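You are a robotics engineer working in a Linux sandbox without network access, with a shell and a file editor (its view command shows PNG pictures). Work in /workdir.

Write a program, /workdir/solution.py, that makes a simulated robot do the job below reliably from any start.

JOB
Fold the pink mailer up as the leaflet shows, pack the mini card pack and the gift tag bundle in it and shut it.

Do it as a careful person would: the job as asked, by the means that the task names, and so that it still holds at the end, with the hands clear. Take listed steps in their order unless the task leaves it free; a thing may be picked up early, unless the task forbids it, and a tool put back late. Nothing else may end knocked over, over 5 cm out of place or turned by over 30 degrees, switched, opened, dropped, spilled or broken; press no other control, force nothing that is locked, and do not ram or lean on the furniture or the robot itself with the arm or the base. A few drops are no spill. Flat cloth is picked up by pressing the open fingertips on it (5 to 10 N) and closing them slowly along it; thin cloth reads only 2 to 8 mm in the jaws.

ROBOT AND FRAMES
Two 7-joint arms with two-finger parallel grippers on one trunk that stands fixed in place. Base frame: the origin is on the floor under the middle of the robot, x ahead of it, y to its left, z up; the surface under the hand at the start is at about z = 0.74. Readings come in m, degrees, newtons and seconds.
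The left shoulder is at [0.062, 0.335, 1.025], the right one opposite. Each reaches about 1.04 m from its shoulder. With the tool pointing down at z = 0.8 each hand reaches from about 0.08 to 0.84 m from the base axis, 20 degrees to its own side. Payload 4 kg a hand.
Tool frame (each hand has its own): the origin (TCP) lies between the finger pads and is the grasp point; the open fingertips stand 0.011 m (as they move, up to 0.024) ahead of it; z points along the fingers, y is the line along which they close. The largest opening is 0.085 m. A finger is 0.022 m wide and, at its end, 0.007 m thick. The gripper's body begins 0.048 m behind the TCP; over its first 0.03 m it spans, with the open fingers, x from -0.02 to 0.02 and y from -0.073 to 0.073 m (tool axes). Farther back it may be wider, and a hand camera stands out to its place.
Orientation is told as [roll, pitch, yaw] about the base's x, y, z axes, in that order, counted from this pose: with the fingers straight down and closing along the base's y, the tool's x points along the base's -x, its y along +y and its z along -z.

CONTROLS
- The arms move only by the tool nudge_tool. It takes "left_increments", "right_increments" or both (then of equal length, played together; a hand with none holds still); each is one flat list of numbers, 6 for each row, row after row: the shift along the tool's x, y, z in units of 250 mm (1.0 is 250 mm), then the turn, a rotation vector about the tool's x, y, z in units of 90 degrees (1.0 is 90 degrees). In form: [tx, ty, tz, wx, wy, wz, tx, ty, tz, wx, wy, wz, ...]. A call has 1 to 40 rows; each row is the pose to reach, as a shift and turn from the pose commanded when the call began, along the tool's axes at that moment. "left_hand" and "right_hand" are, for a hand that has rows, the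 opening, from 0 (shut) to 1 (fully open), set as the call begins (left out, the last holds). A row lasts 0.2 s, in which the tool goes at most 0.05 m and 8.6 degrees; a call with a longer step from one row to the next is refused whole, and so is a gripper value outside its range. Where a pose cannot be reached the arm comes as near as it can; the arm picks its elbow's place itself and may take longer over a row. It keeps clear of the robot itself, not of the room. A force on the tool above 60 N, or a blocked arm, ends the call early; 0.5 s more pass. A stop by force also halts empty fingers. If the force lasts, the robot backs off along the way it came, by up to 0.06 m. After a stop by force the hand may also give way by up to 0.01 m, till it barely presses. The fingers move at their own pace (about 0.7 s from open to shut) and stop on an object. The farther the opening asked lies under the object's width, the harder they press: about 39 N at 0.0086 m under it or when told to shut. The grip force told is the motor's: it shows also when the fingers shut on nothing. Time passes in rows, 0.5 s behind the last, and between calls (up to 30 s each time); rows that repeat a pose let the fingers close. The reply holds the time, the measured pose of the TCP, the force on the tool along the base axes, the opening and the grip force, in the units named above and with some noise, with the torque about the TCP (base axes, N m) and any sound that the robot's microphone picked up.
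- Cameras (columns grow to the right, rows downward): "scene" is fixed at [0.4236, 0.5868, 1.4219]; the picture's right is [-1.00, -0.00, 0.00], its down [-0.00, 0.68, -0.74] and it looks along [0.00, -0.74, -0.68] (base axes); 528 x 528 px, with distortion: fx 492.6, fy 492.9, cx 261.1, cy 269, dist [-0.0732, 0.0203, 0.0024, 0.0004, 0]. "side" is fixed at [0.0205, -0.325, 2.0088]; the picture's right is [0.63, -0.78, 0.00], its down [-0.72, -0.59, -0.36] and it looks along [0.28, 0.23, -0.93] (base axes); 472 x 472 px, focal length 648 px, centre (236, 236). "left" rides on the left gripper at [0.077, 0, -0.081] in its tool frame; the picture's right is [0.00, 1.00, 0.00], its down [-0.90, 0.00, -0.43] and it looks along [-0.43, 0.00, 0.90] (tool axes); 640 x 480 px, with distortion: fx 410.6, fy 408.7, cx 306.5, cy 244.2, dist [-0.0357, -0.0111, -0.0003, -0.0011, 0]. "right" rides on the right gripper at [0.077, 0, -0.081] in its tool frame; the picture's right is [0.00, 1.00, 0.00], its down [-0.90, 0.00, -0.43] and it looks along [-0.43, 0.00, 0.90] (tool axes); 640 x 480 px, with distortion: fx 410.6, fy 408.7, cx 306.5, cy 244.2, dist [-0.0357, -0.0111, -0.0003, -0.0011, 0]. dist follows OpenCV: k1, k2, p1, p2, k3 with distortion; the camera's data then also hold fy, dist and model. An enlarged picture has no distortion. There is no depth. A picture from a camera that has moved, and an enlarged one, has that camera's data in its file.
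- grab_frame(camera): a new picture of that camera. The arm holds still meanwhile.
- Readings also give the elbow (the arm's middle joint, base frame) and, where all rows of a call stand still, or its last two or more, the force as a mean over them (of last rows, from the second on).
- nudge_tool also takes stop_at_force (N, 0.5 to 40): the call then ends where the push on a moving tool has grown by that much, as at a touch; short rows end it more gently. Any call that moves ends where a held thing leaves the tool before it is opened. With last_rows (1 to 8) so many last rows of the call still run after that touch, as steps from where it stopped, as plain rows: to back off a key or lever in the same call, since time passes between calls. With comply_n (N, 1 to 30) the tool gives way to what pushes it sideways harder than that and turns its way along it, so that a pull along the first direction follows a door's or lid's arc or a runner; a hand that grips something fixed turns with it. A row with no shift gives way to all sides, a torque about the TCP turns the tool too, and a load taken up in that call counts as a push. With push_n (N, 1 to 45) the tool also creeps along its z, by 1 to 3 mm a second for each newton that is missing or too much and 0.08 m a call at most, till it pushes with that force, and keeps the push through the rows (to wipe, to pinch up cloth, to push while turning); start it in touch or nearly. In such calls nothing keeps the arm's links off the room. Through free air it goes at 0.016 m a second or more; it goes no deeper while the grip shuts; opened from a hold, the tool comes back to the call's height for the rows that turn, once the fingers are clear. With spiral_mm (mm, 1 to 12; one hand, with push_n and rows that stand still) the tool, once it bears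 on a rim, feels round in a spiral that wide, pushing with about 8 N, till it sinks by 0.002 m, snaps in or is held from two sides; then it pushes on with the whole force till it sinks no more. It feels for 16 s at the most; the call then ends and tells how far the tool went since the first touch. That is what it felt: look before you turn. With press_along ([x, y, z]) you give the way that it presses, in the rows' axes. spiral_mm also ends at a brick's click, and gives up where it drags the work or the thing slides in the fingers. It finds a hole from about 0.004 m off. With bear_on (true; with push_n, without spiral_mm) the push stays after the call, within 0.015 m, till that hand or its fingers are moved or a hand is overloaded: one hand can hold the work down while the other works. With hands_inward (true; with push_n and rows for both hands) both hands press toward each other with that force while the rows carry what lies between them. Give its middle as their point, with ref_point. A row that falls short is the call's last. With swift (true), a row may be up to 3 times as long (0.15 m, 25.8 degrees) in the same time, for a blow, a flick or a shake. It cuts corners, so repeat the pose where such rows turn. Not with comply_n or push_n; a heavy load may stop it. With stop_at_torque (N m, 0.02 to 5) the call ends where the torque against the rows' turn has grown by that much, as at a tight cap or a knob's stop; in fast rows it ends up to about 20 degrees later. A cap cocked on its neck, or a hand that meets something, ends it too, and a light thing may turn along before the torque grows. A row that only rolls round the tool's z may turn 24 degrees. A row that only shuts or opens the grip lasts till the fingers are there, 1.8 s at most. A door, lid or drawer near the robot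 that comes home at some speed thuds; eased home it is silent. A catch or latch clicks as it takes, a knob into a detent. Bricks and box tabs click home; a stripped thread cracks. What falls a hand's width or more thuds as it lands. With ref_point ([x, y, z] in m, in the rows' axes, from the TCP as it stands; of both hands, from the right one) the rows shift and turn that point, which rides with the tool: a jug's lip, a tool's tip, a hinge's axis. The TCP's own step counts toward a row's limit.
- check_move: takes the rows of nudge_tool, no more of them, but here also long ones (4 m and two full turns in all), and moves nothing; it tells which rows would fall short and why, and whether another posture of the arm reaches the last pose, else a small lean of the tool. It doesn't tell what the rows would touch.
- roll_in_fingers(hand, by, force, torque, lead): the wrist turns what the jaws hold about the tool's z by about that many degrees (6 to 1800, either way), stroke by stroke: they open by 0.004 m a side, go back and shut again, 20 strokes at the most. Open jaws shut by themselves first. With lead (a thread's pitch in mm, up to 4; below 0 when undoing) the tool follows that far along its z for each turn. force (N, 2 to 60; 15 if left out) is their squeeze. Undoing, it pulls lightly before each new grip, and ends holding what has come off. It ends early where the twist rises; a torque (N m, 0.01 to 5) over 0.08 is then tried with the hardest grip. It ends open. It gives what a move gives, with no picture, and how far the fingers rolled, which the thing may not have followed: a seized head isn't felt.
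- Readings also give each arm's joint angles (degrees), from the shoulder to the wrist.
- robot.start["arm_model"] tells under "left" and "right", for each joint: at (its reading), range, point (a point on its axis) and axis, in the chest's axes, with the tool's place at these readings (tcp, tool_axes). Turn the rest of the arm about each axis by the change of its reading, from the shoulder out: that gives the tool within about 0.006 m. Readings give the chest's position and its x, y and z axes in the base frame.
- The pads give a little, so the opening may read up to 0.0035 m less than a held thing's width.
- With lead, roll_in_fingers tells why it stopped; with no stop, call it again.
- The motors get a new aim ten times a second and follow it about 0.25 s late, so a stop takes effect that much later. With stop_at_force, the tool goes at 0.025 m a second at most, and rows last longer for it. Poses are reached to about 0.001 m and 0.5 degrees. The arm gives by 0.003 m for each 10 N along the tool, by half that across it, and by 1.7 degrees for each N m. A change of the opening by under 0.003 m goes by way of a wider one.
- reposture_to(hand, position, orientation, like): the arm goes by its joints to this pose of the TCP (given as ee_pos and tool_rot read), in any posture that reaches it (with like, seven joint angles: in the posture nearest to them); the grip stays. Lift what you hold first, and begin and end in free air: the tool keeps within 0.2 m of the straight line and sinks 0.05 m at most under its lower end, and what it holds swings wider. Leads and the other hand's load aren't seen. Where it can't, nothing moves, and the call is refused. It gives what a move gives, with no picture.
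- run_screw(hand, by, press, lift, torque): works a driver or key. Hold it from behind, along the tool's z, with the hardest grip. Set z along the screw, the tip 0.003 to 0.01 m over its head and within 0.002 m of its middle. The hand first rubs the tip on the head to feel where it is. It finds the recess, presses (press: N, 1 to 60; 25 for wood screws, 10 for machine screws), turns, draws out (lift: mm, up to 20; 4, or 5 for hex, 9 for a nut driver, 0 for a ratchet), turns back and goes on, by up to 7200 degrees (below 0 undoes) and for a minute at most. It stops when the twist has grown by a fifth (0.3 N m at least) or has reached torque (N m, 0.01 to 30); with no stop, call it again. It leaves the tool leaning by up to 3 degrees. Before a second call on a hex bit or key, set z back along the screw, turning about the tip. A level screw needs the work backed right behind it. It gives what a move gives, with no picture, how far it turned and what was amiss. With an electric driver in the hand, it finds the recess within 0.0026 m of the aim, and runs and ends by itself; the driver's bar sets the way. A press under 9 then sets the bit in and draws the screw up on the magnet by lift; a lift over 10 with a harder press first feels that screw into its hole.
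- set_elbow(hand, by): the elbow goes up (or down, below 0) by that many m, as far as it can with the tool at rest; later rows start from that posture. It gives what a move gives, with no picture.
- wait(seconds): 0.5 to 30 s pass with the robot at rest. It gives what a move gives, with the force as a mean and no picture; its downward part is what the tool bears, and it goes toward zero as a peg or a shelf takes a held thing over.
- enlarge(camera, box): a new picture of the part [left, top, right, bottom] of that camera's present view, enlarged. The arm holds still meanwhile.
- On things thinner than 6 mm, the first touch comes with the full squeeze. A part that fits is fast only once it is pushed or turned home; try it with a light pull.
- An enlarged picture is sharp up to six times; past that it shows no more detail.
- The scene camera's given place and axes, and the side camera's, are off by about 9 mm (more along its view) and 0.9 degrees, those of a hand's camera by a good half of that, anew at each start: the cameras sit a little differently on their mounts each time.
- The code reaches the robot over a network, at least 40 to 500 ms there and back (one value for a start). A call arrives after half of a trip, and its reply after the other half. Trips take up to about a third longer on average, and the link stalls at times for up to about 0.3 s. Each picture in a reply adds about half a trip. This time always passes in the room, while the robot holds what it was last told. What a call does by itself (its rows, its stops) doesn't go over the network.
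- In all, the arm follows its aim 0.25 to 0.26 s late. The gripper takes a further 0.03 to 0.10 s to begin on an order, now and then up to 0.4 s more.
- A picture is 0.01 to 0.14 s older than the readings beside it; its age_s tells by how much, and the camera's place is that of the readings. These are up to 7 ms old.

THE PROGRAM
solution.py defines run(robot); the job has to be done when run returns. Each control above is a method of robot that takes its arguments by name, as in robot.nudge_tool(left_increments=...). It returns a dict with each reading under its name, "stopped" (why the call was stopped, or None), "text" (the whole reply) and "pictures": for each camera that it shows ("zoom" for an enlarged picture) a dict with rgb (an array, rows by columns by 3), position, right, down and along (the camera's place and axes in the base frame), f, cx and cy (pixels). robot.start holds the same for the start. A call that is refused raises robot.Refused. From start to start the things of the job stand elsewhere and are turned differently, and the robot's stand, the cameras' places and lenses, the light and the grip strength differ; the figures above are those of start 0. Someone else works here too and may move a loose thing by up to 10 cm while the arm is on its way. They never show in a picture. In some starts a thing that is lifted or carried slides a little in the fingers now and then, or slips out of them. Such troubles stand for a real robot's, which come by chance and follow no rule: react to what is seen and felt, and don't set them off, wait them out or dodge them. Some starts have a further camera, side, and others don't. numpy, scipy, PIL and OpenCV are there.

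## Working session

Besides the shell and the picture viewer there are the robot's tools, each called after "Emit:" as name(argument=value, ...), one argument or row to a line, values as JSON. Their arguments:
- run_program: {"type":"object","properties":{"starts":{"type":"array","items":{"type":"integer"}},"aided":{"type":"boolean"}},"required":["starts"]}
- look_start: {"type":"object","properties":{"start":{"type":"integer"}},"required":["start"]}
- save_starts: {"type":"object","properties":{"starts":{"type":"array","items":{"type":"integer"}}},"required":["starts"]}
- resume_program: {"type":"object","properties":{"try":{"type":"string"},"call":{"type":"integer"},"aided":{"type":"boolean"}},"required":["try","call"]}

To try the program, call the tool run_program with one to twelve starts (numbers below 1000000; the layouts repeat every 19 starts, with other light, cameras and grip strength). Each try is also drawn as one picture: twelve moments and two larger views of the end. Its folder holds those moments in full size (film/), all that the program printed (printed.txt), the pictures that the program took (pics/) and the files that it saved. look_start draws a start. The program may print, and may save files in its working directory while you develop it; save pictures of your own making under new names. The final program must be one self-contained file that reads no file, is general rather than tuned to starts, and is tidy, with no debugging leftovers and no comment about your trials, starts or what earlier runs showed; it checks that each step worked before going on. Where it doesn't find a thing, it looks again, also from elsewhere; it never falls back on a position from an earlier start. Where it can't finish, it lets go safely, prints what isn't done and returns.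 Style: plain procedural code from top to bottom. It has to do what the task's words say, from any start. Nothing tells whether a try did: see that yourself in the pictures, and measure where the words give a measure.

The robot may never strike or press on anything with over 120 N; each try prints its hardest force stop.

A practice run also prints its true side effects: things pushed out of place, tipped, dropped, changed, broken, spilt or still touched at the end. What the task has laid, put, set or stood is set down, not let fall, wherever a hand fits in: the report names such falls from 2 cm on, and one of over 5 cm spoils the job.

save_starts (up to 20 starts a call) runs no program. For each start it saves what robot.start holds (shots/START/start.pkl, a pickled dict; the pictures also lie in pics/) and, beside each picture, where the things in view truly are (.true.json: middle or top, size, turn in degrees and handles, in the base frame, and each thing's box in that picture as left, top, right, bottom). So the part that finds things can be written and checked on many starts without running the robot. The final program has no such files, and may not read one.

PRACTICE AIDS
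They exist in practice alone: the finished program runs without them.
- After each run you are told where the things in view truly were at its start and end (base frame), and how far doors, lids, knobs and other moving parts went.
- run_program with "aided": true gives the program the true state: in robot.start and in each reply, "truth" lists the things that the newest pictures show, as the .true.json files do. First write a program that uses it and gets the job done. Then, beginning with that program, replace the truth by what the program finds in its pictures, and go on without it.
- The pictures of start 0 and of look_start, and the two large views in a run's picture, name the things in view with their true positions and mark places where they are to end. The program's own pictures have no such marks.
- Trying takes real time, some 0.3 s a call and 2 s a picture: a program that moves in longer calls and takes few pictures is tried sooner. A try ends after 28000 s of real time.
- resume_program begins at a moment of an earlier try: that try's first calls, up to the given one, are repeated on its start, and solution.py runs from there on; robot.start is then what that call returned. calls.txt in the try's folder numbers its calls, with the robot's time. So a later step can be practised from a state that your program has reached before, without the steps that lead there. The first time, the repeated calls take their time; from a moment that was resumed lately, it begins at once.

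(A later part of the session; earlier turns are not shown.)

```bash
cd /workdir && cat b_vision.py
```

```text
# ---------------------------------------------------------------- the mailer's shape

def oblong(u0, u1, v0, v1):
    return [(u0, v0), (u1, v0), (u1, v1), (u0, v1)]


EAR = [(0, 3), (46, 3), (50, 6), (50, 41), (25, 55.2), (0, 57)]
WING = [(0, 2.8), (10.8, 4.6), (22.8, 11.7), (35.6, 24.6), (50, 46.6), (50, 80.6), (0, 98.4)]
TUCK = [(0, -72.5), (37, -72.5), (46.6, -66.2), (53, -56.4), (53, 56.4), (46.6, 66.2), (37, 72.5), (0, 72.5)]
FLAPS = [("front", "base", (0, -54), (0, -1), oblong(0, 58.9, -85, 85)),
         ("back", "base", (0, 54), (0, 1), oblong(0, 59, -85, 85)),
         ("lid", "back", (59, 0), (1, 0), oblong(0, 104.5, -77, 77)),
         ("tuck", "lid", (104.5, 0), (1, 0), TUCK)]
for name, sign in SIDE.items():
    FLAPS += [(name + " front ear", "front", (0, 85 * sign), (0, sign), EAR),
              (name + " back ear", "back", (0, 85 * sign), (0, sign), EAR),
              (name + " wing", "lid", (0, 77 * sign), (0, sign), WING),
              (name + " outer", "base", (88.3 * sign, 0), (sign, 0), oblong(0, 59.1, -55.3, 55.3)),
              (name + " top", name + " outer", (59.1, 0), (1, 0), oblong(0, 6.6, -51.6, 51.6)),
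              (name + " inner", name + " top", (6.6, 0), (1, 0), [(0, -51.6), (57.3, -48.3), (57.3, 48.3), (0, 51.6)])]
ITEM_HEIGHT = 18
CANDLES = [(0.92, 0), (0.51, -0.62), (0.13, -1), (-0.57, -0.52), (-0.54, 0.46), (0.25, 0.62)]
ITEMS = {"mini card pack": {"width": 55,
                  "print": [((10.4 * i - 29.1, 10.4 * i - 22.9, -6.3, 13.5 - i % 2 * 2.5), colour) for i, colour in enumerate(CANDLES)]
                  + [((10.4 * i - 28, 10.4 * i - 24, 15.3 - i % 2 * 2.5, 21.3 - i % 2 * 2.5), (0.3, -0.8)) for i in range(6)]},
         "gift tag bundle": {"width": 48,
                   "print": [((-42, 34, -24, 24), (0.2, -0.27)), ((30, 42, -16, 16), (0.2, -0.27)),
                             ((-25.3, 10.3, -24, 24), (-0.5, -0.02)), ((-19, 4, -10, 12), (-0.3, -0.02))]}}


def panels(box, folds):
    """Origin, axes and outline of each panel in the base frame; box is x, y, z and yaw."""
    placed = {"base": (box[:3] + W * CARD / 2, turn(W, box[3]), np.array(oblong(-88.3, 88.3, -54, 54)))}
    for name, parent, hinge, outward, outline in FLAPS:
        origin, axes, _ = placed[parent]
        outward, angle = np.array([*outward, 0.0]), folds.get(name, 0)
        own = np.array([outward * cos(angle) + W * sin(angle), np.abs(outward[[1, 0, 2]]),
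                        W * cos(angle) - outward * sin(angle)]).T
        placed[name] = origin + axes[:, :2] @ hinge, axes @ own, np.array(outline, float)
    return placed


def corners(panel):
    origin, axes, outline = panel
    return origin + outline @ axes[:, :2].T


# ---------------------------------------------------------------- seeing

def camera(view, mount=None):
    """Place and axes of the camera that took a view, with the error of its mount taken out."""
    mount = S["mount"][view["hand"]] if mount is None else mount
    return view["place"] + view["axes"] @ mount[:3], view["axes"] @ turn(mount[3:], 1)


def project(view, points, mount=None):
    place, axes = camera(view, mount)
    rays = (points - place) @ axes
    return rays[..., :2] / np.maximum(rays[..., 2:], 5) * view["focal"] + view["centre"]


def sample(image, pixels, outside=0):
    """The image's values at these pixels."""
    flat = pixels.reshape(-1, 2)
    values = map_coordinates(image, [flat[:, 1], flat[:, 0]], order=1, cval=outside, output=float)
    return values.reshape(pixels.shape[:-1])


def hand_parts(hand):
    """Corner points of the fingers and the body of a hand, in the base frame."""
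    half, ahead = max(width(hand), 0) / 2, tip_ahead(max(width(hand), 0))
    finger = [(12, half, 0), (12, half + 14, 0), (15, half - 3, 45), (15, half + 32, 45), (21, 0, 95), (21, 70, 95)]
    parts = [[(s * x, t * y, h) for x, y, h in finger for s in (-1, 1)] for t in (-1, 1)]
    parts.append([(x, y, h) for x in (-57, 100) for y in (-48, 48) for h in (90, 330)])
    tcp, axes = measured(hand)
    return [tcp + (np.array(part) * [1, 1, -1] + W * ahead) @ axes.T for part in parts]


def make_view(hand, picture, parts):
    focal, centre = np.array([picture["f"], picture.get("fy", picture["f"])]), np.array([picture["cx"], picture["cy"]])
    lens = np.array([[focal[0], 0, centre[0]], [0, focal[1], centre[1]], [0, 0, 1]])
    rgb = cv2.undistort(np.asarray(picture["rgb"], np.float32), lens, np.asarray(picture.get("dist", np.zeros(5)), float))
    view = {"hand": hand, "focal": focal, "centre": centre, "rgb": rgb, "place": np.array(picture["position"]) * 1000,
            "axes": np.array([picture["right"], picture["down"], picture["along"]]).T}
    soft = cv2.GaussianBlur(rgb, (0, 0), 1.2)
    hidden = np.zeros(rgb.shape[:2], np.uint8)
    place, axes = camera(view)
    for part in parts:
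        part = part[(part - place) @ axes[:, 2] > 15]
        if len(part) > 2:
            cv2.fillConvexPoly(hidden, cv2.convexHull(project(view, part).astype(np.int32)), 1)
    view["seen"] = (cv2.dilate(hidden, np.ones((13, 13))) == 0) & (soft.max(axis=2) > 32)
    view["card"] = np.where(np.log(soft + 12) @ [1, -2, 1] > 0.16, 1, -1).astype(np.float32) * view["seen"]
    view["tint"] = cv2.GaussianBlur(rgb, (0, 0), 0.8) @ np.float32([1, -1.5, 0.5])
    return view


def look(hand):
    picture = call("grab_frame", camera=hand)["pictures"][hand]
    return make_view(hand, picture, hand_parts(hand)[:2] + hand_parts(OTHER[hand]))


def silhouette(view, placed):
    mask = np.zeros(view["seen"].shape, np.uint8)
    for panel in placed.values():
        points = np.vstack([corners(panel) + panel[1][:, 2] * side * CARD / 2 for side in (-1, 1)])
        cv2.fillConvexPoly(mask, cv2.convexHull(np.round(project(view, points) * 16).astype(np.int32)), 1, shift=4)
    return mask


def search(score, spots, centre, yaw, stages):
    """Best score, centre and yaw of a set of spots, over ever finer grids of shifts and turns."""
    for reach, stride, swing, notch in stages:
        shifts = np.mgrid[-reach:reach + 0.1:stride, -reach:reach + 0.1:stride, 0:1].reshape(3, -1).T
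        best = (-np.inf,)
        for angle in yaw + np.arange(-swing, swing + 0.1, notch):
            scores = score(centre + shifts[:, None] + spots @ turn(W, angle).T)
            best = max(best, (scores.max(), angle, scores.argmax()))
        centre, yaw = centre + shifts[best[2]], best[1]
    return best[0], centre, wrap(yaw)


def search_box(views, box, folds, reach, swing):
    """The place near the given one at which the mailer's panels cover the most pink."""
    def score(points):
        votes = np.array([sample(view["card"], project(view, points)) for view in views])
        return (votes.sum(axis=0) / np.maximum(np.abs(votes).sum(axis=0), 1)).sum(axis=1)

    grid, spots = np.mgrid[-84:110:14, -77:110:14].reshape(2, -1).T.astype(float), []
    for origin, axes, outline in panels(np.zeros(4), folds).values():
        inside = [cv2.pointPolygonTest(outline.astype(np.float32), tuple(point), False) > 0 for point in grid]
        spots += list(origin + grid[inside] @ axes[:, :2].T)
    pivot = np.mean(spots, axis=0) * [1, 1, 0]
    _, centre, yaw = search(score, spots[::3] - pivot, box[:3] + turn(W, box[3]) @ pivot, box[3], [(reach, 16, swing, 6)])
    _, centre, yaw = search(score, spots - pivot, centre, yaw, [(12, 4, 6, 1.5)])
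    return np.r_[centre - turn(W, yaw) @ pivot, yaw]


def in_sight(placed, place, points):
    """Which of these points no panel hides from a camera."""
    clear = np.ones(len(points), bool)
    for origin, axes, outline in placed.values():
        eye, ends = (place - origin) @ axes, (points - origin) @ axes
        for i in np.flatnonzero(ends[:, 2] * np.sign(eye[2]) < -2):
            hit = ends[i] + (eye - ends[i]) * ends[i, 2] / (ends[i, 2] - eye[2])
            clear[i] &= cv2.pointPolygonTest(outline.astype(np.float32), (float(hit[0]), float(hit[1])), False) < 0
    return clear


def find_edges(view, placed, span):
    """Where the picture shows the panels' edges: panel, point on it, pixel and its normal."""
    mask, place, found = silhouette(view, placed).astype(np.float32), camera(view)[0], []
    offsets = np.arange(-span - 3, span + 3.1, 0.5)
    for index, (name, (origin, axes, outline)) in enumerate(placed.items()):
        points, tangents = [], []
        for a, b in zip(outline, np.roll(outline, -1, axis=0)):
            length = np.linalg.norm(b - a)
            for along in np.arange(3, length - 2, 4):
                points.append([*(a + (b - a) * along / length), np.sign((place - origin) @ axes[:, 2]) * CARD / 2])
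                tangents.append([*(b - a) / length, 0])
        points = np.array(points)
        pixels = project(view, origin + points @ axes.T)
        normals = (project(view, origin + (points + tangents) @ axes.T) - pixels)[:, ::-1] * [1, -1]
        normals /= np.linalg.norm(normals, axis=1, keepdims=True) + 1e-9
        normals *= np.sign(((pixels - project(view, corners(placed[name]).mean(axis=0))) * normals).sum(axis=1))[:, None]
        lines = pixels[:, None] + offsets[:, None] * normals[:, None]
        card, tint = sample(view["card"], lines), sample(view["tint"], lines)
        rim = ((project(view, origin + points * [1, 1, -1] @ axes.T) - pixels) * normals).sum(axis=1)
        pale_cut = (name.endswith(("ear", "wing", "tuck", "front")) and name not in S["locked"]) & (rim > 2.5) & (points[:, 0] > 3)
        usable = (pale_cut | (sample(mask, lines[:, offsets >= 4], 1).max(axis=1) == 0)) & (np.abs(card[:, [0, -1]]).min(axis=1) == 1)
        usable[usable] = in_sight(placed, place, origin + points[usable] @ axes.T)
        fall = (tint[:, :-2] - tint[:, 2:]) * (card[:, :-2] != 0) * (card[:, 2:] != 0)
        crossing = np.zeros(fall.shape, bool)
        crossing[:, 5:-5] = (card[:, :-12] > 0) & (np.minimum(card[:, 9:-3], card[:, 12:]) < 0) & (fall[:, 5:-5] > 1)
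        for i in np.flatnonzero(usable & crossing.any(axis=1)):
            k = np.argmax(fall[i] * crossing[i] / (1 + (offsets[1:-1] / span) ** 2))
            weights = np.maximum(fall[i, k - 2:k + 3] - fall[i, k] / 2, 1e-6)
            found.append((index, points[i], pixels[i] + normals[i] * np.average(offsets[k - 1:k + 4], weights=weights), normals[i]))
    return [np.array(column) for column in zip(*found)]


def fit_box(views, box, folds, mounts=(), spans=(14, 8, 4, 3)):
    """Fit the mailer's place, its folds and the named camera mounts to the edges in the views."""
    free = [name for name in folds if name not in S["locked"]]
    first = np.r_[box[[0, 1, 3]], [folds[name] for name in free], np.ravel([S["mount"][hand] for hand in mounts])]
    prior = np.r_[first[:3 + len(free)], np.zeros(6 * len(mounts))]
    slack = np.r_[30, 30, 15, [4] * len(free), [2, 2, 2, 0.2, 0.2, 0.2] * len(mounts)]
    bounds = np.r_[[np.inf] * 3, [12] * len(free), [np.inf] * 6 * len(mounts)]

    def unpack(x):
        for i, hand in enumerate(mounts):
            S["mount"][hand] = x[3 + len(free) + 6 * i:][:6].copy()
        return np.array([x[0], x[1], box[2], x[2]]), {**folds, **dict(zip(free, x[3:]))}

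    def misses(x):
        placed = panels(*unpack(x)).values()
        result = []
        for view, (index, points, pixels, normals) in edges:
            origins, axes = (np.array([panel[i] for panel in placed])[index] for i in (0, 1))
            result.append(((project(view, origins + np.einsum("nij,nj->ni", axes, points)) - pixels) * normals).sum(axis=1))
        return np.concatenate(result + [(x - prior) / slack])

    x, count = first, 0
    for span in spans:
        placed = panels(*unpack(x))
        edges = [(view, find_edges(view, placed, span)) for view in views]
        edges = [(view, found) for view, found in edges if found]
        if not edges:
            return *unpack(first), 0
        fit = least_squares(misses, x, bounds=(first - bounds, first + bounds), loss="cauchy", f_scale=span / 5, x_scale=slack, max_nfev=15)
        x, count = fit.x, int((np.abs(fit.fun[:-len(x)]) < 1.5).sum())
    return *unpack(x), count


def fit_folded(views, box, folds, unsure):
    """Place and folds of a partly folded mailer; the unsure folds may be far from the given angles."""
    fitted = dict(folds)
    for name in unsure:
        fitted[name] = min(np.arange(-40, 125, 4.0), key=lambda angle: min(abs(angle - folds[name]), 30) / 4000
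                           + mismatch(views, box, {**fitted, name: angle}))
    return fit_box(views, box, fitted)


def on_plane(view, pixels, height):
    """Where the rays through these pixels meet a level plane."""
    place, axes = camera(view)
    rays = np.c_[(pixels - view["centre"]) / view["focal"], np.ones(len(pixels))] @ axes.T
    return place + rays * (height - place[2]) / np.minimum(rays[:, 2:], -0.05)


def find_item(view, item, floor):
    """Centre and yaw of an item's top face, told by its printed colours; None if the view doesn't show it."""
    logs = np.log(cv2.GaussianBlur(view["rgb"], (0, 0), 1.2) + 12)
    chroma = [logs[..., 0] - logs[..., 1], logs[..., 2] - logs[..., 1]]
    spots = np.mgrid[-46:47:4, -30:31:4, 0:1].reshape(3, -1).T.astype(float)
    wanted = np.zeros((2, len(spots)))
    for (u0, u1, v0, v1), colour in item["print"]:
        cover = [np.clip(np.minimum(spots[:, i] - low, high - spots[:, i]) / 3 + 0.5, 0, 1)
                 for i, low, high in ((0, u0, u1), (1, v0, v1))]
        wanted += (np.array(colour)[:, None] - wanted) * cover[0] * cover[1]
    wanted -= wanted.mean(axis=1, keepdims=True)

    def score(points):
        pixels = project(view, points)
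        errors = sum((sample(channel, pixels) - goal).var(axis=1) for channel, goal in zip(chroma, wanted))
        return 1 - errors / wanted.var(axis=1).sum()

    bluish = (chroma[0] < np.median(chroma[0][view["seen"] & (view["card"] < 0)]) - 0.3) & view["seen"]
    _, _, stats, middles = cv2.connectedComponentsWithStats(cv2.dilate(bluish.astype(np.uint8), np.ones((11, 11))))
    seeds = [middles[i] for i in np.argsort(-stats[1:, 4])[:3] + 1 if stats[i, 4] > 220]
    stages = [(20, 4, 175, 10), (4, 1, 8, 2), (1, 0.5, 2, 0.5)]
    found = [search(score, spots, seed, 0, stages) for seed in on_plane(view, np.reshape(seeds, (-1, 2)), floor + ITEM_HEIGHT)]
    best = max(found, key=lambda result: result[0], default=(0,))
    return np.r_[best[1], best[2], best[0]] if best[0] > 0.45 else None


def leaflet_foot(views, box):
    """How far ahead the leaflet's foot stands, told by its pink drawings; None if the views show none."""
    nearest = []
    for view in views:
        mailer = cv2.dilate(silhouette(view, panels(box, {})), np.ones((21, 21)))
        drawings = cv2.morphologyEx(((view["card"] > 0) & (mailer == 0)).astype(np.uint8), cv2.MORPH_OPEN, np.ones((5, 5)))
        for outline in cv2.findContours(drawings, cv2.RETR_EXTERNAL, cv2.CHAIN_APPROX_SIMPLE)[0]:
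            points = on_plane(view, outline[:, 0], box[2])[:, :2].astype(np.float32)
            if cv2.contourArea(points) > 700 and points[:, 0].min() > 550:
                nearest.append(points[:, 0].min())
    return min(nearest) - 25 if nearest else None


def block(view, box, *ranges):
    """The pixels covered by a block that stands square to the mailer."""
    mask = np.zeros(view["seen"].shape, np.uint8)
    points = box[:3] + np.reshape(np.meshgrid(*ranges), (3, -1)).T @ turn(W, box[3]).T
    return cv2.fillConvexPoly(mask, cv2.convexHull(project(view, points).astype(np.int32)), 1)


def mismatch(views, box, folds):
    """Pixels in which the views and the mailer's shape disagree, as a share of those that it covers."""
    placed, wrong, covered = panels(box, folds), 0, 1
    for view in views:
        mask = silhouette(view, placed) > 0
        near = block(view, box, (-230, 230), (-130, 130), (0, 70))
        packed = block(view, box, (-78, 78), (-52, 52), (3, 21)) * bool(S["packed"])
        wrong += (mask & (packed == 0) & (view["card"] < 0)).sum() + (~mask & (near > 0) & (view["card"] > 0)).sum()
        covered += (mask & view["seen"]).sum()
    return wrong / covered
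```

```bash
cd /workdir && cat c_find.py c_ops.py
```

```text
# ---------------------------------------------------------------- finding things

READY = [-22, 16, -42, 92, 12, 76, 156]
LOOKOUT = np.array([175, 35, 185, 12, 22, 14.0])
SIDELONG = np.array([195, 5, 115, 0, 62, 0.0])


def get_ready(hands=HANDS):
    """Bring hands high above the table, each to its own side and in the posture that the job starts from."""
    table_frame()
    low = [hand for hand in hands if aim(hand)[2] < 230]
    if low:
        move({hand: [np.r_[aim(hand)[:2], 290, aim(hand)[3:]]] for hand in low})
    waiting = list(hands)
    for hand in list(hands) * 2:
        if hand in waiting and reposture(hand, np.array([230, 430, 290, 0, 0, 0.0]), READY):
            waiting.remove(hand)
    if waiting:
        raise Failed("the arms could not take their starting posture")


def survey():
    """Find the mailer, the items and the leaflet; where one is missed, look from elsewhere."""
    views, S["foot"] = [], None
    for spots in ([(230, 430, 290, 0, 0, 20), (150, 500, 290, 0, 0, 0)],
                  [(400, 450, 290, 40, 0, 20), (400, 560, 290, 40, 0, 0)],
                  [(130, 380, 290, 0, 0, 25), (130, 620, 290, 0, 0, 0)]):
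        for spot in spots:
            move({hand: [spot] for hand in HANDS}, gaps={hand: 85 for hand in HANDS}, rest=1)
            views += [look(hand) for hand in HANDS]
        box, _, edges = fit_box(views[-4:], search_box(views[-4:], S["box"], {}, 240, 177), {})
        if edges < 80:
            continue
        S["box"], S["foot"] = box, leaflet_foot(views, box)
        for name, item in ITEMS.items():
            found = [place for place in (find_item(view, item, box[2]) for view in views) if place is not None]
            if found:
                S["items"][name] = max(found, key=lambda place: place[4])
        if S["foot"] and len(S["items"]) == len(ITEMS):
            return
    raise Failed("the mailer, the leaflet or an item was not found")


def locate(hands, *unsure, pose=LOOKOUT):
    """Look at the mailer with these hands and bring its place and its folds up to date."""
    use_frame(S["box"])
    for lift in (0, 60, 120):
        move({hand: [shifted(pose, 0, 0, lift)] for hand in hands}, gaps={hand: 85 for hand in hands}, rest=1)
        views = [look(hand) for hand in hands]
        box, folds = S["box"], S["folds"]
        for reach in (12, 12, 128, 12):
            box, folds, edges = fit_folded(views, search_box(views, box, folds, reach, reach // 12 * 6), folds, unsure)
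            if edges > 60 and mismatch(views, box, folds) < 0.12:
                S["box"], S["folds"] = box, folds
                use_frame(box)
                return views
    raise Failed("the mailer was lost from sight")


def feel_height(hand, point):
    """The height at which the shut fingers touch something, coming down on a point."""
    move({hand: [(point[0], point[1], point[2] + 40, 0, 0, 0), (point[0], point[1], point[2] + 14, 0, 0, 0)]}, gaps={hand: 0})
    move({hand: [shifted(aim(hand), 0, 0, -30)]}, step=2, stop_at_force=3)
    height = where(hand)[2]
    let_up(hand, 40)
    return height


def calibrate():
    """Find the table's height by touch, and the cameras' mounts from views all round the flat mailer."""
    use_frame(S["box"])
    S["box"][2] += feel_height("right", (120, 0, CARD)) - CARD
    for attempt in range(3):
        use_frame(S["box"])
        views = []
        for hand in HANDS:
            move({hand: [(210, 50, 240, 20, 0, 5)], OTHER[hand]: [(270, 20, 240, 20, 0, 0)]}, gaps={hand: 85}, rest=1)
            views.append(look(hand))
            for pose in (LOOKOUT, (-30, 10, 220, 0, 0, 10), (0, 150, 170, 90, 0, 0), (70, 30, 220, 180, 0, 0)):
                move({hand: [pose]}, rest=1)
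                views.append(look(hand))
            move({hand: [(270, 20, 240, 20, 0, 0)]})
        S["box"] = fit_box(views, search_box(views, S["box"], {}, 112, 30), {}, mounts=HANDS, spans=(30, 20, 10, 5, 3, 3))[0]
        if max(mismatch([view], S["box"], {}) for view in views) < 0.05:
            use_frame(S["box"])
            return
        S["mount"] = {hand: np.zeros(6) for hand in HANDS}
    raise Failed("the views of the mailer did not agree")


# ---------------------------------------------------------------- the items

def hand_for(name):
    return "left" if S["items"][name][1] > 0 else "right"


def grip_twist(hand, yaw):
    """The twist at which the jaws close across an item."""
    return (-SIDE[hand] * yaw - 25) % 180 + 25


def pick(name):
    """Grip an item from above and lift it just clear; returns the hand."""
    item = ITEMS[name]
    for attempt in range(6):
        table_frame()
        hand, place = hand_for(name), S["items"][name]
        above = over(hand, place, 125, grip_twist(hand, place[3]))
        move({hand: [np.r_[aim(hand)[:2], max(aim(hand)[2], 125), aim(hand)[3:]], above]}, gaps={hand: 85}, rest=1)
        seen = find_item(look(hand), item, S["box"][2])
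        if seen is None or seen[4] < 0.7:
            seek(name)
            continue
        S["items"][name] = seen
        twist = above[3] + wrap(grip_twist(hand, seen[3]) - above[3], 180)
        if np.linalg.norm(seen[:2] - place[:2]) > 25 or abs(twist - above[3]) > 15:
            continue
        grip = at(over(hand, seen, 8)[:3], twist, x=-10)
        move({hand: [shifted(grip, 0, 0, 22)]}, gaps={hand: item["width"] + 26})
        if move({hand: [grip]}, step=6, stop_at_force=8):
            move({}, gaps={hand: item["width"] - 8}, rest=2)
            S["carrying"] = True
            if move({hand: [shifted(grip, 0, 0, 12)]}, step=10) and holds(hand, name):
                return hand
        let_go(hand, name)
    raise Failed("the %s could not be picked up" % name)


def holds(hand, name):
    return abs(width(hand) - ITEMS[name]["width"] + 1) < 4


def let_go(hand, name, margin=20, way=(0, 0, 60)):
    S["carrying"] = False
    move({}, gaps={hand: ITEMS[name]["width"] + margin}, rest=1)
    move({hand: [shifted(aim(hand), *way)]}, step=25)


def seek(name):
    """Look for an item round where it was last seen, then over the whole table."""
    last = S["items"][name]
    for point in (last, last[:2] - [70, 0], (420, 330), (420, -330), (420, 100), (420, -100), (560, 280), (560, -280)):
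        table_frame()
        hand = "left" if point[1] > 0 else "right"
        move({hand: [np.r_[aim(hand)[:2], 260, aim(hand)[3:]], over(hand, point, 260, 30, 0, 12)]}, gaps={hand: 85}, rest=1)
        seen = find_item(look(hand), ITEMS[name], S["box"][2])
        if seen is not None:
            S["items"][name] = seen
            return
        move({hand: [over(hand, (420, -300 * SIDE[hand]), 260, 30)]})
    raise Failed("the %s was not found" % name)


def clear_the_middle():
    """Set the items far enough aside for the mailer to be turned and folded."""
    for name in ITEMS:
        for attempt in range(4):
            place = S["items"][name]
            if abs(place[1]) > 345:
                break
            hand = pick(name)
            goal = np.array([min(S["items"][name][0], S["foot"] - 150), -385 * SIDE[hand]])
            here = aim(hand)
            there = over(hand, goal, here[2], here[3])
            if move({hand: [there]}, step=30) and holds(hand, name):
                move({hand: [shifted(there, 0, 0, -20)]}, step=5, stop_at_force=4)
                S["items"][name][:2] = goal
                let_go(hand, name)
            else:
                let_go(hand, name)
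                seek(name)
        else:
            raise Failed("the %s could not be set aside" % name)


# ---------------------------------------------------------------- moving the mailer

def on_card(points):
    """Whether all these points of the table lie well inside the flat mailer."""
    mask = np.zeros((600, 600), np.uint8)
    for panel in panels(np.zeros(4), {}).values():
        cv2.fillConvexPoly(mask, np.int32(corners(panel)[:, :2] + 300), 1)
    mask = cv2.erode(cv2.morphologyEx(mask, cv2.MORPH_CLOSE, np.ones((7, 7))), np.ones((25, 25)))
    return sample(mask, (points - S["box"][:2]) @ turn(W, S["box"][3])[:2, :2] + 300).min() > 0


def drag(pivot, shift, angle, radii):
    """Press both hands on the mailer and draw it along; it follows them only in part."""
    box = S["box"]
    centre = box[:2] + turn(W, box[3])[:2, :2] @ pivot
    times = np.linspace(0, 1, 9)

    def spots(radius, phase, lead, share):
        return np.array([[centre + (t * share - lead) * shift
                          + turn(W, phase + angle * (t * share - 0.5))[:2, :2] @ [0, -SIDE[hand] * radius]
                          for t in times] for hand in HANDS])

    plans = [(radius, phase, lead) for radius in radii for phase in (0, 10, -10, 20, -20) for lead in (0.25, 0)]
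    plan = next((plan for plan in plans if on_card(spots(*plan, 0.5).reshape(-1, 2))), (radii[-1], 0, 0.25))
    paths = dict(zip(HANDS, spots(*plan, 1)))
    table_frame()
    move({hand: [over(hand, paths[hand][0], height, 20) for height in (aim(hand)[2] - 20, 9)] for hand in HANDS},
         gaps={hand: 0 for hand in HANDS})
    move({hand: [aim(hand)] for hand in HANDS}, rest=6, push_n=10)
    move({hand: [over(hand, point, aim(hand)[2], 20) for point in paths[hand][1:]] for hand in HANDS}, step=12, push_n=10)
    move({hand: [shifted(where(hand), 0, 0, 40)] for hand in HANDS}, step=20)
    S["box"] = np.array([0, 0, box[2], box[3] + angle / 2])
    S["box"][:2] = centre + shift * 0.66 - turn(W, S["box"][3])[:2, :2] @ pivot


def square_up(slack=1):
    """Turn and slide the flat mailer till its lid points away from the robot, short of the leaflet."""
    pivot = np.array([0, 60.0])
    outline = np.vstack([corners(panel)[:, :2] for panel in panels(np.zeros(4), {}).values()]) - pivot
    for stroke in attempts("the mailer could not be turned to face the robot", 16):
        box = S["box"]
        centre = box[:2] + turn(W, box[3])[:2, :2] @ pivot
        error = wrap(-90 - box[3])
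        angle = np.clip(error, -40, 40)
        ahead = np.array([outline @ turn(W, box[3] + t * angle)[0, :2] for t in (0.33, 0.67, 1)])
        shift = np.array([min(528, S["foot"] - 20 - ahead.max()), 0]) - centre
        if np.max(np.abs([*shift, error]) / [10, 20, 3]) < slack:
            return stroke
        if np.linalg.norm(shift) > 55:
            angle = 0
        drag(pivot, shift / max(0.66, np.linalg.norm(shift) / 150), angle * 2, range(170, 60, -10))
        centre = S["box"][:2] + turn(W, S["box"][3])[:2, :2] @ pivot
        move({hand: [over(hand, centre - [0, 130 * SIDE[hand]], 250, 20, 0, 12)] for hand in HANDS},
             gaps={hand: 85 for hand in HANDS}, rest=1)
        views = [look(hand) for hand in HANDS]
        S["box"] = fit_box(views, search_box(views, S["box"], S["folds"], 128, 42), S["folds"])[0]


def bring_within_reach():
    """With the lid up, draw the mailer by its side panels to where the arms can work all round it."""
    for stroke in attempts("the mailer could not be drawn into place", 8):
        shift, error = [467, 0] - S["box"][:2], wrap(-90 - S["box"][3])
        if abs(shift[0]) < 18 and abs(shift[1]) < 25 and abs(error) < 6:
            return
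        drag(np.zeros(2), shift / max(0.66, np.linalg.norm(shift) / 100, abs(shift[1]) / 50), np.clip(2 * error, -16, 16), [187])
        locate(HANDS, "back")


# ---------------------------------------------------------------- folding

def hold_down(hand, pose, newtons):
    """Press the card on the table with the shut fingers, from just above."""
    move({hand: [shifted(pose, 0, 0, 3)]}, step=20)
    move({hand: [aim(hand)]}, rest=7, press=-W, push_n=newtons, comply_n=2)


def let_up(hand, height=25):
    move({hand: [shifted(where(hand), 0, 0, height)]}, step=15)


def pry(hand, edge, inward, twist, touch, radius, newtons, angles):
    """Bend a flat panel up: press a fingertip's side against its edge and lift it by friction."""
    lean = 6 * inward[:2]
    start = at(edge - 0.7 * W, twist, *lean, *touch)
    move({hand: [shifted(start, *(5 * W - 5 * inward))]}, step=25)
    move({hand: [shifted(start, *(-5 * inward)), shifted(start, *(inward * newtons / 2.4))]}, step=3)
    move({hand: [aim(hand)]}, rest=1, press=inward, push_n=newtons)
    for last in angles:
        first = np.degrees(np.arcsin((where(hand)[2] - start[2] - 0.2 * max(0, force(hand)[2])) / radius))
        here = aim(hand)
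        arc = [radius * (inward * (cos(first) - cos(a)) + W * (sin(a) - sin(first)))
               for a in np.linspace(first, last, 3)[1:]]
        middle = (first + last) / 2
        move({hand: [shifted(here, *point) for point in arc]}, step=8,
             press=inward * cos(middle) - W * sin(middle), push_n=newtons)


def crease(hand, direction, newtons):
    """Keep a fold pressed long enough for the card to take it."""
    move({hand: [aim(hand)]}, rest=9, press=direction, push_n=newtons)
    call("wait", seconds=8)


def behind(u, radius, angle, twist, out, back):
    """Fingertips on the outer face of the back wall or lid, with the wall at this angle."""
    return at((u, 54 + radius * cos(angle) + 1.4 * sin(angle), 1.4 + radius * sin(angle) - 1.4 * cos(angle)),
              twist, out, back, x=-11)


def before(u, radius, angle, back):
    """Fingertips on the outer face of the front wall, with the wall at this angle."""
    return at((u, -54 - radius * cos(angle) - 1.4 * sin(angle), 1.4 + radius * sin(angle) - 1.4 * cos(angle)),
              0, 0, back, x=-11)


def start_front_wall():
    on_base = at((-25, 35, 6.3), 0, 24, 10)
    move({"left": [shifted(on_base, 0, 0, 30)], "right": [at((28, -120, 25), 0, 0, 6, x=-11)]},
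         gaps={"left": 0, "right": 0})
    hold_down("left", on_base, 34)
    pry("right", np.array([28, -113, 0.0]), V, 0, (-11, 0), 59, 12, (10, 21, 33))
    move({"right": [shifted(aim("right"), 0, -24, -6)]}, step=10)
    let_up("left", 35)
    S["folds"]["front"] = 14


def raise_back_wall():
    on_wall, on_base = at((10, -96, 6.3), 0, 15), at((45, -22, 6.3), 0, 25)
    move({"right": [at((200, 40, 100), 135), at((160, 178, 50), 270, 40, x=-11)],
          "left": [shifted(on_wall, 60, 0, 80), shifted(on_wall, 0, 0, 30)]}, gaps={"left": 0, "right": 0})
    move({"left": [shifted(on_wall, 0, 0, 14)]})
    move({"left": [shifted(on_wall, 0, 0, -5)]}, step=5)
    move({"right": [at((140, 178, 19), 270, 45, x=-11), at((116, 178, 20), 270, 45, x=-11)]}, step=15)
    move({"right": [at((98, 172, 52), 270, 58, x=-11)]}, step=15)
    move({"right": [at((70, 162, 75), 258, 70, 8, x=-11)]}, step=15)
    move({"left": [shifted(on_wall, 0, 0, 28), shifted(on_base, 0, 0, 28)]}, step=20)
    hold_down("left", on_base, 25)
    path = [behind(70, 125, 50, 228, 72, 24), behind(68, 120, 70, 200, 60, 24), behind(65, 115, 90, 180, 50, 15)]
    for p in path: move({"right": [p]}, step=20)
    move({"right": [behind(68, 120, 70, 190, 55, 18), behind(72, 125, 47, 200, 68, 25)]}, step=20)
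    let_up("left")
    move({"left": [shifted(on_base, 110, -10, 70)]})
    S["folds"].update(back=47, lid=0)


def overfold_back_wall():
    on_side = at((180, -10, 6.3), 0, 20)
    move({"left": [shifted(on_side, 0, 0, 25)]}, gaps={"left": 0})
    hold_down("left", on_side, 34)
    if aim("right")[3] < 150:
        move({"right": [at((240, 20, 160), 90, 15), at((200, 150, 100), 180, 45, 10), behind(65, 110, 55, 180, 55, 20)]},
             gaps={"right": 0})
    move({"right": [behind(68, 120, 70, 190, 55, 18), behind(65, 110, 92, 180, 48, 15),
                    behind(60, 75, 115, 180, 35, 5), behind(50, 54, 128, 180, 25, 0), behind(50, 52, 139, 180, 25, 0)]}, step=20)
    crease("right", -sin(18) * V - cos(18) * W, 21)
    move({"right": [behind(50, 54, 132, 180, 25, 0), behind(55, 60, 115, 180, 30, 8), behind(62, 90, 95, 180, 42, 14), behind(65, 110, 72, 180, 50, 18)]}, step=20)
    let_up("left")
    move({"right": [at((200, 110, 110), 180, 40, 10), at((240, 20, 160), 90, 15)]})
    S["folds"].update({"back": 87, "left back ear": -16, "right back ear": -16})


def raise_front_wall():
    on_base = at((60, 22, 8.5), 0, 52, -4)
    move({"left": [shifted(on_base, 110, -25, 60), shifted(on_base, 60, -15, 25), shifted(on_base, 0, 0, 12)],
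          "right": [at((120, -110, 80), 0), at((35, -125, 25), 0, 0, -20, x=-11)]}, gaps={"left": 0, "right": 0})
    hold_down("left", on_base, 25)
    move({"right": [at((35, -123, 8.3), 0, 0, -20, x=-11), at((35, -108, 8.3), 0, 0, -20, x=-11)]}, step=8)
    move({"right": [before(35, 52, a, -20) for a in (20, 35, 50, 65, 80, 95, 110, 125, 138)]}, step=15)
    crease("right", sin(18) * V - cos(18) * W, 20)
    move({"right": [before(35, 52, a, -20) for a in (135, 120, 100, 80, 60)]}, step=20)
    move({"right": [at((80, -110, 70), 0, 0, -14), at((160, -60, 130), 5, 10)]})
    S["folds"].update({"front": 88, "left front ear": -25, "right front ear": -25})


def on_ear(end, angle, out, back, height=15):
    """Fingertips on the outer face of the front (end -1) or back (end 1) ear, with the ear at this angle."""
    reach = 1.4 + 11 * abs(cos(angle)) + 5 * abs(sin(angle))
    return np.array([85 + 32 * cos(angle) + reach * sin(angle), end * (57 - 32 * sin(angle) + reach * cos(angle)),
                     height, 0, out, back])


def fold_ears(hand):
    front = [on_ear(-1, *row) for row in ((-45, 0, -14), (0, 0, -14), (30, 10, -11), (60, 25, -5), (90, 35, 0),
                                          (125, 38, 2), (150, 40, 4), (172, 40, 5))]
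    back = [on_ear(1, *row, 19) for row in ((-45, 58, 18), (0, 58, 18), (30, 58, 10), (60, 58, 0), (90, 58, -8),
                                            (125, 58, -14), (155, 57, -19), (180, 57, -20))]
    move({hand: [shifted(front[0], 45, 0, 90), shifted(front[0], 0, -10, 50), front[0]]}, gaps={hand: 0})
    move({hand: front[1:]}, step=20)
    move({hand: [front[6], front[5], front[4], shifted(front[4], 35, 10, 5), shifted(back[3], 55, 0, 10),
                 shifted(back[0], 55, 0, 10), back[0]]}, step=35)
    move({hand: back[1:]}, step=20)
    move({hand: [back[6], back[5], back[4], shifted(back[4], 45, -10, 10), (180, 0, 80, 0, 35, 0)]}, step=30)
    S["folds"].update({hand + " front ear": 88, hand + " back ear": 88})


def grip_front_wall(hand):
    grip = np.array([40, -55.8, 36, 90, 25, -3.0])
    move({hand: [np.array([140, -30, 105, 30, 25, -5]), shifted(grip, 25, 0, 55)]}, gaps={hand: 44})
    move({hand: [grip]}, step=25)
    move({}, gaps={hand: 0}, rest=2)


def leave_front_wall(hand):
    move({}, gaps={hand: 30})
    move({hand: [shifted(aim(hand), 25, 0, 55), np.array([170, -40, 105, 30, 20, -5])]})


def straighten_back_wall():
    move({"left": [(185, 30, 90, 0, 50, 10), (170, 108, 105, 0, 52, 24), (105, 108, 110, 0, 52, 24)]}, gaps={"left": 0})
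    move({"left": [np.array([105, 58, 110, 0, 52, 24])]}, step=15)
    move({"left": [np.array([110, 85, 110, 0, 52, 24]), np.array([180, 80, 105, 0, 45, 15]), np.array([215, 30, 120, 5, 20, 5])]})
    S["folds"]["back"] = 87


def raise_side(hand):
    move({hand: [at((225, 0, 60), 0, 0, y=7), at((222, 0, 25), 0, -6, y=7)]}, gaps={hand: 0})
    pry(hand, np.array([211.3, 0, 0.0]), -U, 0, (0, 7), 61, 8, (12, 28, 44, 58))
    move({hand: [shifted(aim(hand), 20, 0, -8), at((228, 0, 45), 0, 5, y=7)]}, step=15)
    S["folds"][hand + " inner"] = 21


def under_side(angle, radius, out, gap):
    """The back of the inner finger under the side panels, which are raised to this angle."""
    return at((88.3 + radius * cos(angle) + 3 * sin(angle), 0, 1.4 + radius * sin(angle)), 0, out, -angle / 11, y=gap / 2 + 7)


def roll_side(hand):
    """Raise the side wall over the ears and roll its inner panel down into the box."""
    move({hand: [at((228, 0, 90), 0, 20, y=7), at((226, 0, 30), 0, 25, y=7)]}, gaps={hand: 0})
    move({hand: [at((222, 0, 11), 0, 30, y=7), at((200, 0, 12), 0, 35, y=7), under_side(15, 90, 35, 0), under_side(30, 90, 35, 0),
                 under_side(45, 90, 35, 0), under_side(60, 86, 30, 0)]}, step=20)
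    move({hand: [under_side(62, 86, 28, 44)]}, gaps={hand: 44})
    spiral = [at((u, 0, w), 0, out, -8, y=22) for u, w, out in
              ((87, 83, 18), (76, 81, 18), (67, 76, 18), (60, 66, 18), (56, 55, 15), (55, 42, 10), (58, 29, 5), (63, 20, 0))]
    move({hand: [under_side(75, 84, 22, 44)] + spiral}, step=10)


def latch_side(hand):
    """Squeeze the double wall and press it down till both its tabs click into the floor."""
    astride, top = np.array([85, 0, 20, 0, 0, -8.0]), np.array([84, 0, 70, 0, 0, -8.0])
    S["clicks"] = 0
    for squeeze in range(3):
        if squeeze:
            move({hand: [shifted(top, -6, 0, 3)]}, gaps={hand: 50})
            move({hand: [shifted(astride, -6), astride]}, step=15)
        move({}, gaps={hand: 0}, rest=1)
        move({}, gaps={hand: 26})
        move({hand: [shifted(top, 0, 0, 3)]}, step=25)
        move({hand: [top]}, gaps={hand: 0})
        for newtons in (24, 40):
            if S["clicks"] < 2:
                move({hand: [aim(hand)]}, rest=12, press=-W, push_n=newtons, comply_n=2)
        let_up(hand, 20)
        if S["clicks"] >= 2:
            break
    move({hand: [(190, -20, 120, 0, 25, 0)]})
    S["folds"].update({hand + part: 90 for part in (" outer", " top", " inner")})
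    S["locked"] += [hand + " front ear", hand + " back ear", hand + " top"]
    return S["clicks"] >= 2


def lid_plane(height):
    """How far back the upright lid stands at this height."""
    back, lid = S["folds"]["back"], S["folds"]["lid"]
    return 54 + 59 * cos(back) + (height - 60) * cos(back + lid)


def grip_lid(hand):
    grip = np.array([59, lid_plane(96), 96, 90, 85, 0.0])
    move({hand: [np.array([190, 0, 120, 45, 40, 0]), shifted(grip, 90, 0, 8)]}, gaps={hand: 60})
    move({hand: [grip]}, step=30)
    move({}, gaps={hand: 0}, rest=2)


def on_tuck(plane, angle, x):
    """Fingertips on the outer face of the tuck flap of the upright lid, with the flap at this angle."""
    return at((0, plane - 37 * sin(angle) + 1.4 * cos(angle), 164.9 + 37 * cos(angle) + 1.4 * sin(angle)), 0, x=x)


def fold_tuck(hand):
    """Crease the tuck flap, but only so far that it still springs out a little."""
    path = [on_tuck(aim(OTHER[hand])[1], angle, x) for angle, x in ((0, 11), (30, 11), (60, 11), (90, 0), (108, -11))]
    move({hand: [np.array([120, -10, 200, 0, 0, 0]), shifted(path[0], 50, -30, 40), shifted(path[0], 0, 18, 35),
                 shifted(path[0], 0, 18)]}, gaps={hand: 0})
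    move({hand: path}, step=15)
    move({hand: [path[-2], shifted(path[-3], 0, 5, 20)]}, step=20)
    move({hand: [(170, 0, 215, 0, 20, 0)]})
    S["folds"]["tuck"] = 53


def on_wing(angle, out, back):
    """Fingertips on the outer face of a wing of the upright lid, with the wing at this angle."""
    reach = 1.4 + 11 * abs(cos(angle)) + 2 * abs(sin(angle))
    return np.array([77 + 34 * cos(angle) + reach * sin(angle), lid_plane(120) - 34 * sin(angle) + reach * cos(angle),
                     120, 0, out, back])


def fold_wing(hand):
    path = [on_wing(*row) for row in ((-30, 72, 10), (0, 72, 10), (30, 72, 5), (60, 72, 0), (90, 72, -5), (125, 72, -12),
                                      (150, 72, -18), (170, 72, -18))]
    move({hand: [np.array([175, 0, 150, 0, 50, 0]), shifted(path[0], 60, 10), path[0]]}, gaps={hand: 0})
    move({hand: path[1:]}, step=15)
    call("wait", seconds=3)
    move({hand: [path[6], path[5], path[4], shifted(path[4], 50, -10), (190, 10, 160, 5, 45, 5)]}, step=25)
    S["folds"][hand + " wing"] = 92


def hold_side_wall(hand, newtons):
    top = at((86, 0, 61.8), 0, 70, 0, y=-7)
    move({hand: [shifted(top, 70, 0, 40), shifted(top, 45, 0, 20), shifted(top, 0, 0, 10)]}, gaps={hand: 0})
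    hold_down(hand, top, newtons)


def astride(lid, tuck, back):
    """The near finger of the open hand on the tuck flap; the far one is then behind the lid."""
    both = lid + tuck
    return at((-10, 54 - 104.5 * sin(lid) - 36 * sin(both) + 1.4 * cos(both),
               60.4 + 104.5 * cos(lid) + 36 * cos(both) + 1.4 * sin(both)), 90, 0, back, y=-30)


def close_lid(hand):
    path = [astride(*row) for row in ((0, 52, 24), (0, 85, 24), (10, 100, 24), (20, 105, 26), (30, 106, 25), (45, 108, 10),
                                      (60, 108, -5), (66, 108, -11))]
    move({hand: [np.array([150, -10, 200, 30, 30, 0]), shifted(path[0], 50, -10, 25, 0, 0, -12), shifted(path[0], 0, 0, 10)]}, gaps={hand: 59})
    move({hand: path}, step=12)
    move({hand: [at((-10, -47, 66.5), 90, 0, -4, y=-30)]}, step=5)
    move({hand: [at((-10, -10, 70.5), 90, 0, -4, y=33), at((-10, -30, 68), 90, 0, -4, y=33)]}, gaps={hand: 66}, step=10)
    move({hand: [at((-10, -36, 63), 90, 0, -4, y=33)]}, step=10)
    move({hand: [aim(hand)]}, rest=8, press=-W, push_n=10)
    let_up(hand, 70)
    S["folds"].update(lid=90, tuck=90)
```

```bash
cd /workdir && cat d_job.py; cat tr.py
```

```text
# ---------------------------------------------------------------- the job

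def lay_out():
    """Find everything, make room, and lay the mailer square before the robot."""
    get_ready()
    survey()
    clear_the_middle()
    get_ready()
    square_up()
    get_ready()
    calibrate()


def fold_back_wall():
    for attempt in attempts("the back wall would not lift off the table", 5):
        locate(HANDS)
        if square_up(2.5):
            get_ready()
            locate(HANDS)
        start_front_wall()
        locate(HANDS, "front")
        if S["folds"]["front"] > 7:
            raise_back_wall()
            locate(["left"], "back")
            if S["folds"]["back"] > 30:
                break
        get_ready()
    for attempt in attempts("the back wall would not stay up"):
        overfold_back_wall()
        get_ready()
        locate(HANDS, "back")
        if S["folds"]["back"] > 78:
            break


def fold_front_wall():
    bring_within_reach()
    for attempt in attempts("the front wall would not stay up"):
        raise_front_wall()
        locate(["right"], "front", "back")
        if S["folds"]["front"] > 78:
            break


def ears_in(hand):
    locate([hand], "back", "front", hand + " front ear", hand + " back ear")
    return min(S["folds"][hand + " front ear"], S["folds"][hand + " back ear"]) > 76


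def fold_all_ears():
    for attempt in attempts("the right ears would not stay in"):
        fold_ears("right")
        if ears_in("right"):
            break
    grip_front_wall("right")
    let_up("left", 10)
    move({"left": [(170, -10, 70, 0, 30, 0)]})
    locate(["left"], "back")
    for attempt in attempts("the left ears would not stay in"):
        fold_ears("left")
        straighten_back_wall()
        if ears_in("left") and S["folds"]["back"] > 82:
            break


def fold_side(hand):
    """Fold and latch one side wall while the other hand holds the front wall."""
    for attempt in attempts("the %s side would not lift off the table" % hand):
        raise_side(hand)
        locate([hand], hand + " inner")
        if S["folds"][hand + " inner"] > 14:
            break
    roll_side(hand)
    clicked = latch_side(hand)
    leave_front_wall(OTHER[hand])
    get_ready()
    locate(HANDS, hand + " outer", hand + " inner")
    if not clicked or S["folds"][hand + " outer"] < 84:
        raise Failed("the %s side did not latch" % hand)


def in_box(name):
    """The item's place and turn in the mailer's frame."""
    place = S["items"][name]
    return np.r_[turn(W, S["box"][3]).T @ (place[:3] - S["box"][:3]), wrap(place[3] - S["box"][3] - 90, 180)]


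def in_fingers(hand, name):
    """How far the held item lies toward the hand's camera from the fingertips; None if it isn't seen."""
    view, (tcp, axes) = look(hand), measured(hand)
    upright = axes @ np.diag([1, -1, -1])
    view.update(place=upright.T @ (view["place"] - tcp), axes=upright.T @ view["axes"])
    seen = find_item(view, ITEMS[name], -tip_ahead(width(hand)) - 8)
    return None if seen is None else seen[0]


def put_in(name, place):
    """Carry an item into the open box and set it down this far to its hand's side of the middle."""
    for attempt in attempts("the %s could not be put into the box" % name, 5):
        hand = pick(name)
        use_frame(S["box"])
        above = np.array([place, -7, 92, 0, -12, 0])
        path = [(190, -7, aim(hand)[2], 0, 0, 0), (190, -7, 92, 0, 0, 0), above]
        if move({hand: path}, step=30) and holds(hand, name):
            offset = in_fingers(hand, name)
            above[1] = 3 + (-10 if offset is None else offset)
            move({hand: [above]})
            move({hand: [shifted(above, 0, 0, -85)]}, step=5, stop_at_force=4)
            if holds(hand, name) and where(hand)[2] > 32:
                move({hand: [shifted(where(hand), 0, 0, 30), *path[::-1]]}, step=30)
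                move({hand: [(260, -7, aim(hand)[2], 0, 0, 0), (260, -7, 0, 0, 0, 0)]}, step=10, stop_at_force=4)
        let_go(hand, name, 9, (0, 0, 80))
        move({hand: [(40, -25, 150, 0, 0, 0)]}, gaps={hand: 85}, rest=1)
        seen = find_item(look(hand), ITEMS[name], S["box"][2] + CARD)
        move({hand: [(260, 0, 240, 20, 0, 0)]})
        if seen is not None:
            S["items"][name] = seen
            u, v, _, skew = in_box(name)
            if abs(u) < 46 and abs(v) < 12 and abs(skew) < 12:
                S["packed"].append(name)
                return
        seek(name)


def pack():
    move({hand: [(260, 0, 240, 20, 0, 0)] for hand in HANDS})
    put_in("mini card pack", 34)
    put_in("gift tag bundle", 38)


def shut():
    get_ready()
    locate(HANDS, "back")
    grip_lid("left")
    locate(["right"])
    for attempt in attempts("the tuck flap would not stay folded"):
        fold_tuck("right")
        locate(["right"], "tuck")
        if S["folds"]["tuck"] > 40:
            break
    move({}, gaps={"left": 40})
    move({"left": [shifted(aim("left"), 100, 0, 10), (170, 10, 110, 30, 70, 0)]})
    for hand in ("right", "left"):
        hold_side_wall(OTHER[hand], 30)
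        locate([hand], "lid")
        for attempt in attempts("the %s wing would not stay folded" % hand):
            fold_wing(hand)
            locate([hand], "lid", hand + " wing")
            if S["folds"][hand + " wing"] > 82:
                break
        if hand == "right":
            let_up("left", 15)
            move({"left": [(170, 0, 100, 0, 60, 0)]})
    close_lid("left")
    let_up("right", 30)
    move({"left": [(170, 0, 170, 20, 20, 0)], "right": [(170, 0, 130, 0, 45, 0)]})
    locate(HANDS, "lid", "tuck", pose=SIDELONG)
    if S["folds"]["lid"] + S["folds"]["back"] < 176:
        raise Failed("the lid did not stay shut")
    get_ready()


def job():
    lay_out()
    fold_back_wall()
    fold_front_wall()
    fold_all_ears()
    fold_side("left")
    grip_front_wall("left")
    locate(["right"], "back")
    fold_side("right")
    pack()
    shut()
import sys
exec(open('off.py').read())
d='runs/'+sys.argv[1]; a,b=int(sys.argv[2]),int(sys.argv[3]); hs=[h for h in HANDS if h[0] in (sys.argv[4] if len(sys.argv)>4 else 'lr')]
last={}; seen=set()
for t in pickle.load(open(d+'/trace.pkl','rb')):
    if a<=t['n']<=b and t['n'] not in seen:
        seen.add(t['n']); S['frame']=t['frame']; S['gap']={h:max(0,t['gap'][h]) for h in HANDS}; s=f"{t['n']}"
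        for h in hs:
            p=to_pose(h,*t['tool'][h]); s+=f" {h[0].upper()}{p[:3].round(1).tolist()}{p[3:].round().astype(int).tolist()} g{t['gap'][h]:.0f}"+(f" F{t['F'][h].round(0).tolist()}" if 'F' in t else '')+(f" q{np.round(t['q'][h]).astype(int).tolist()}" if 'q' in sys.argv[5:] else '')
        s+=' '+' '.join(f'{k}={v:.0f}' for k,v in t['A'].items() if abs(v-last.get(k,-99))>0.9); last.update({k:v for k,v in t['A'].items() if abs(v-last.get(k,-99))>0.9})
        print(s.replace(', ',' '))
    elif t['n']<a: last.update(t['A'])
```

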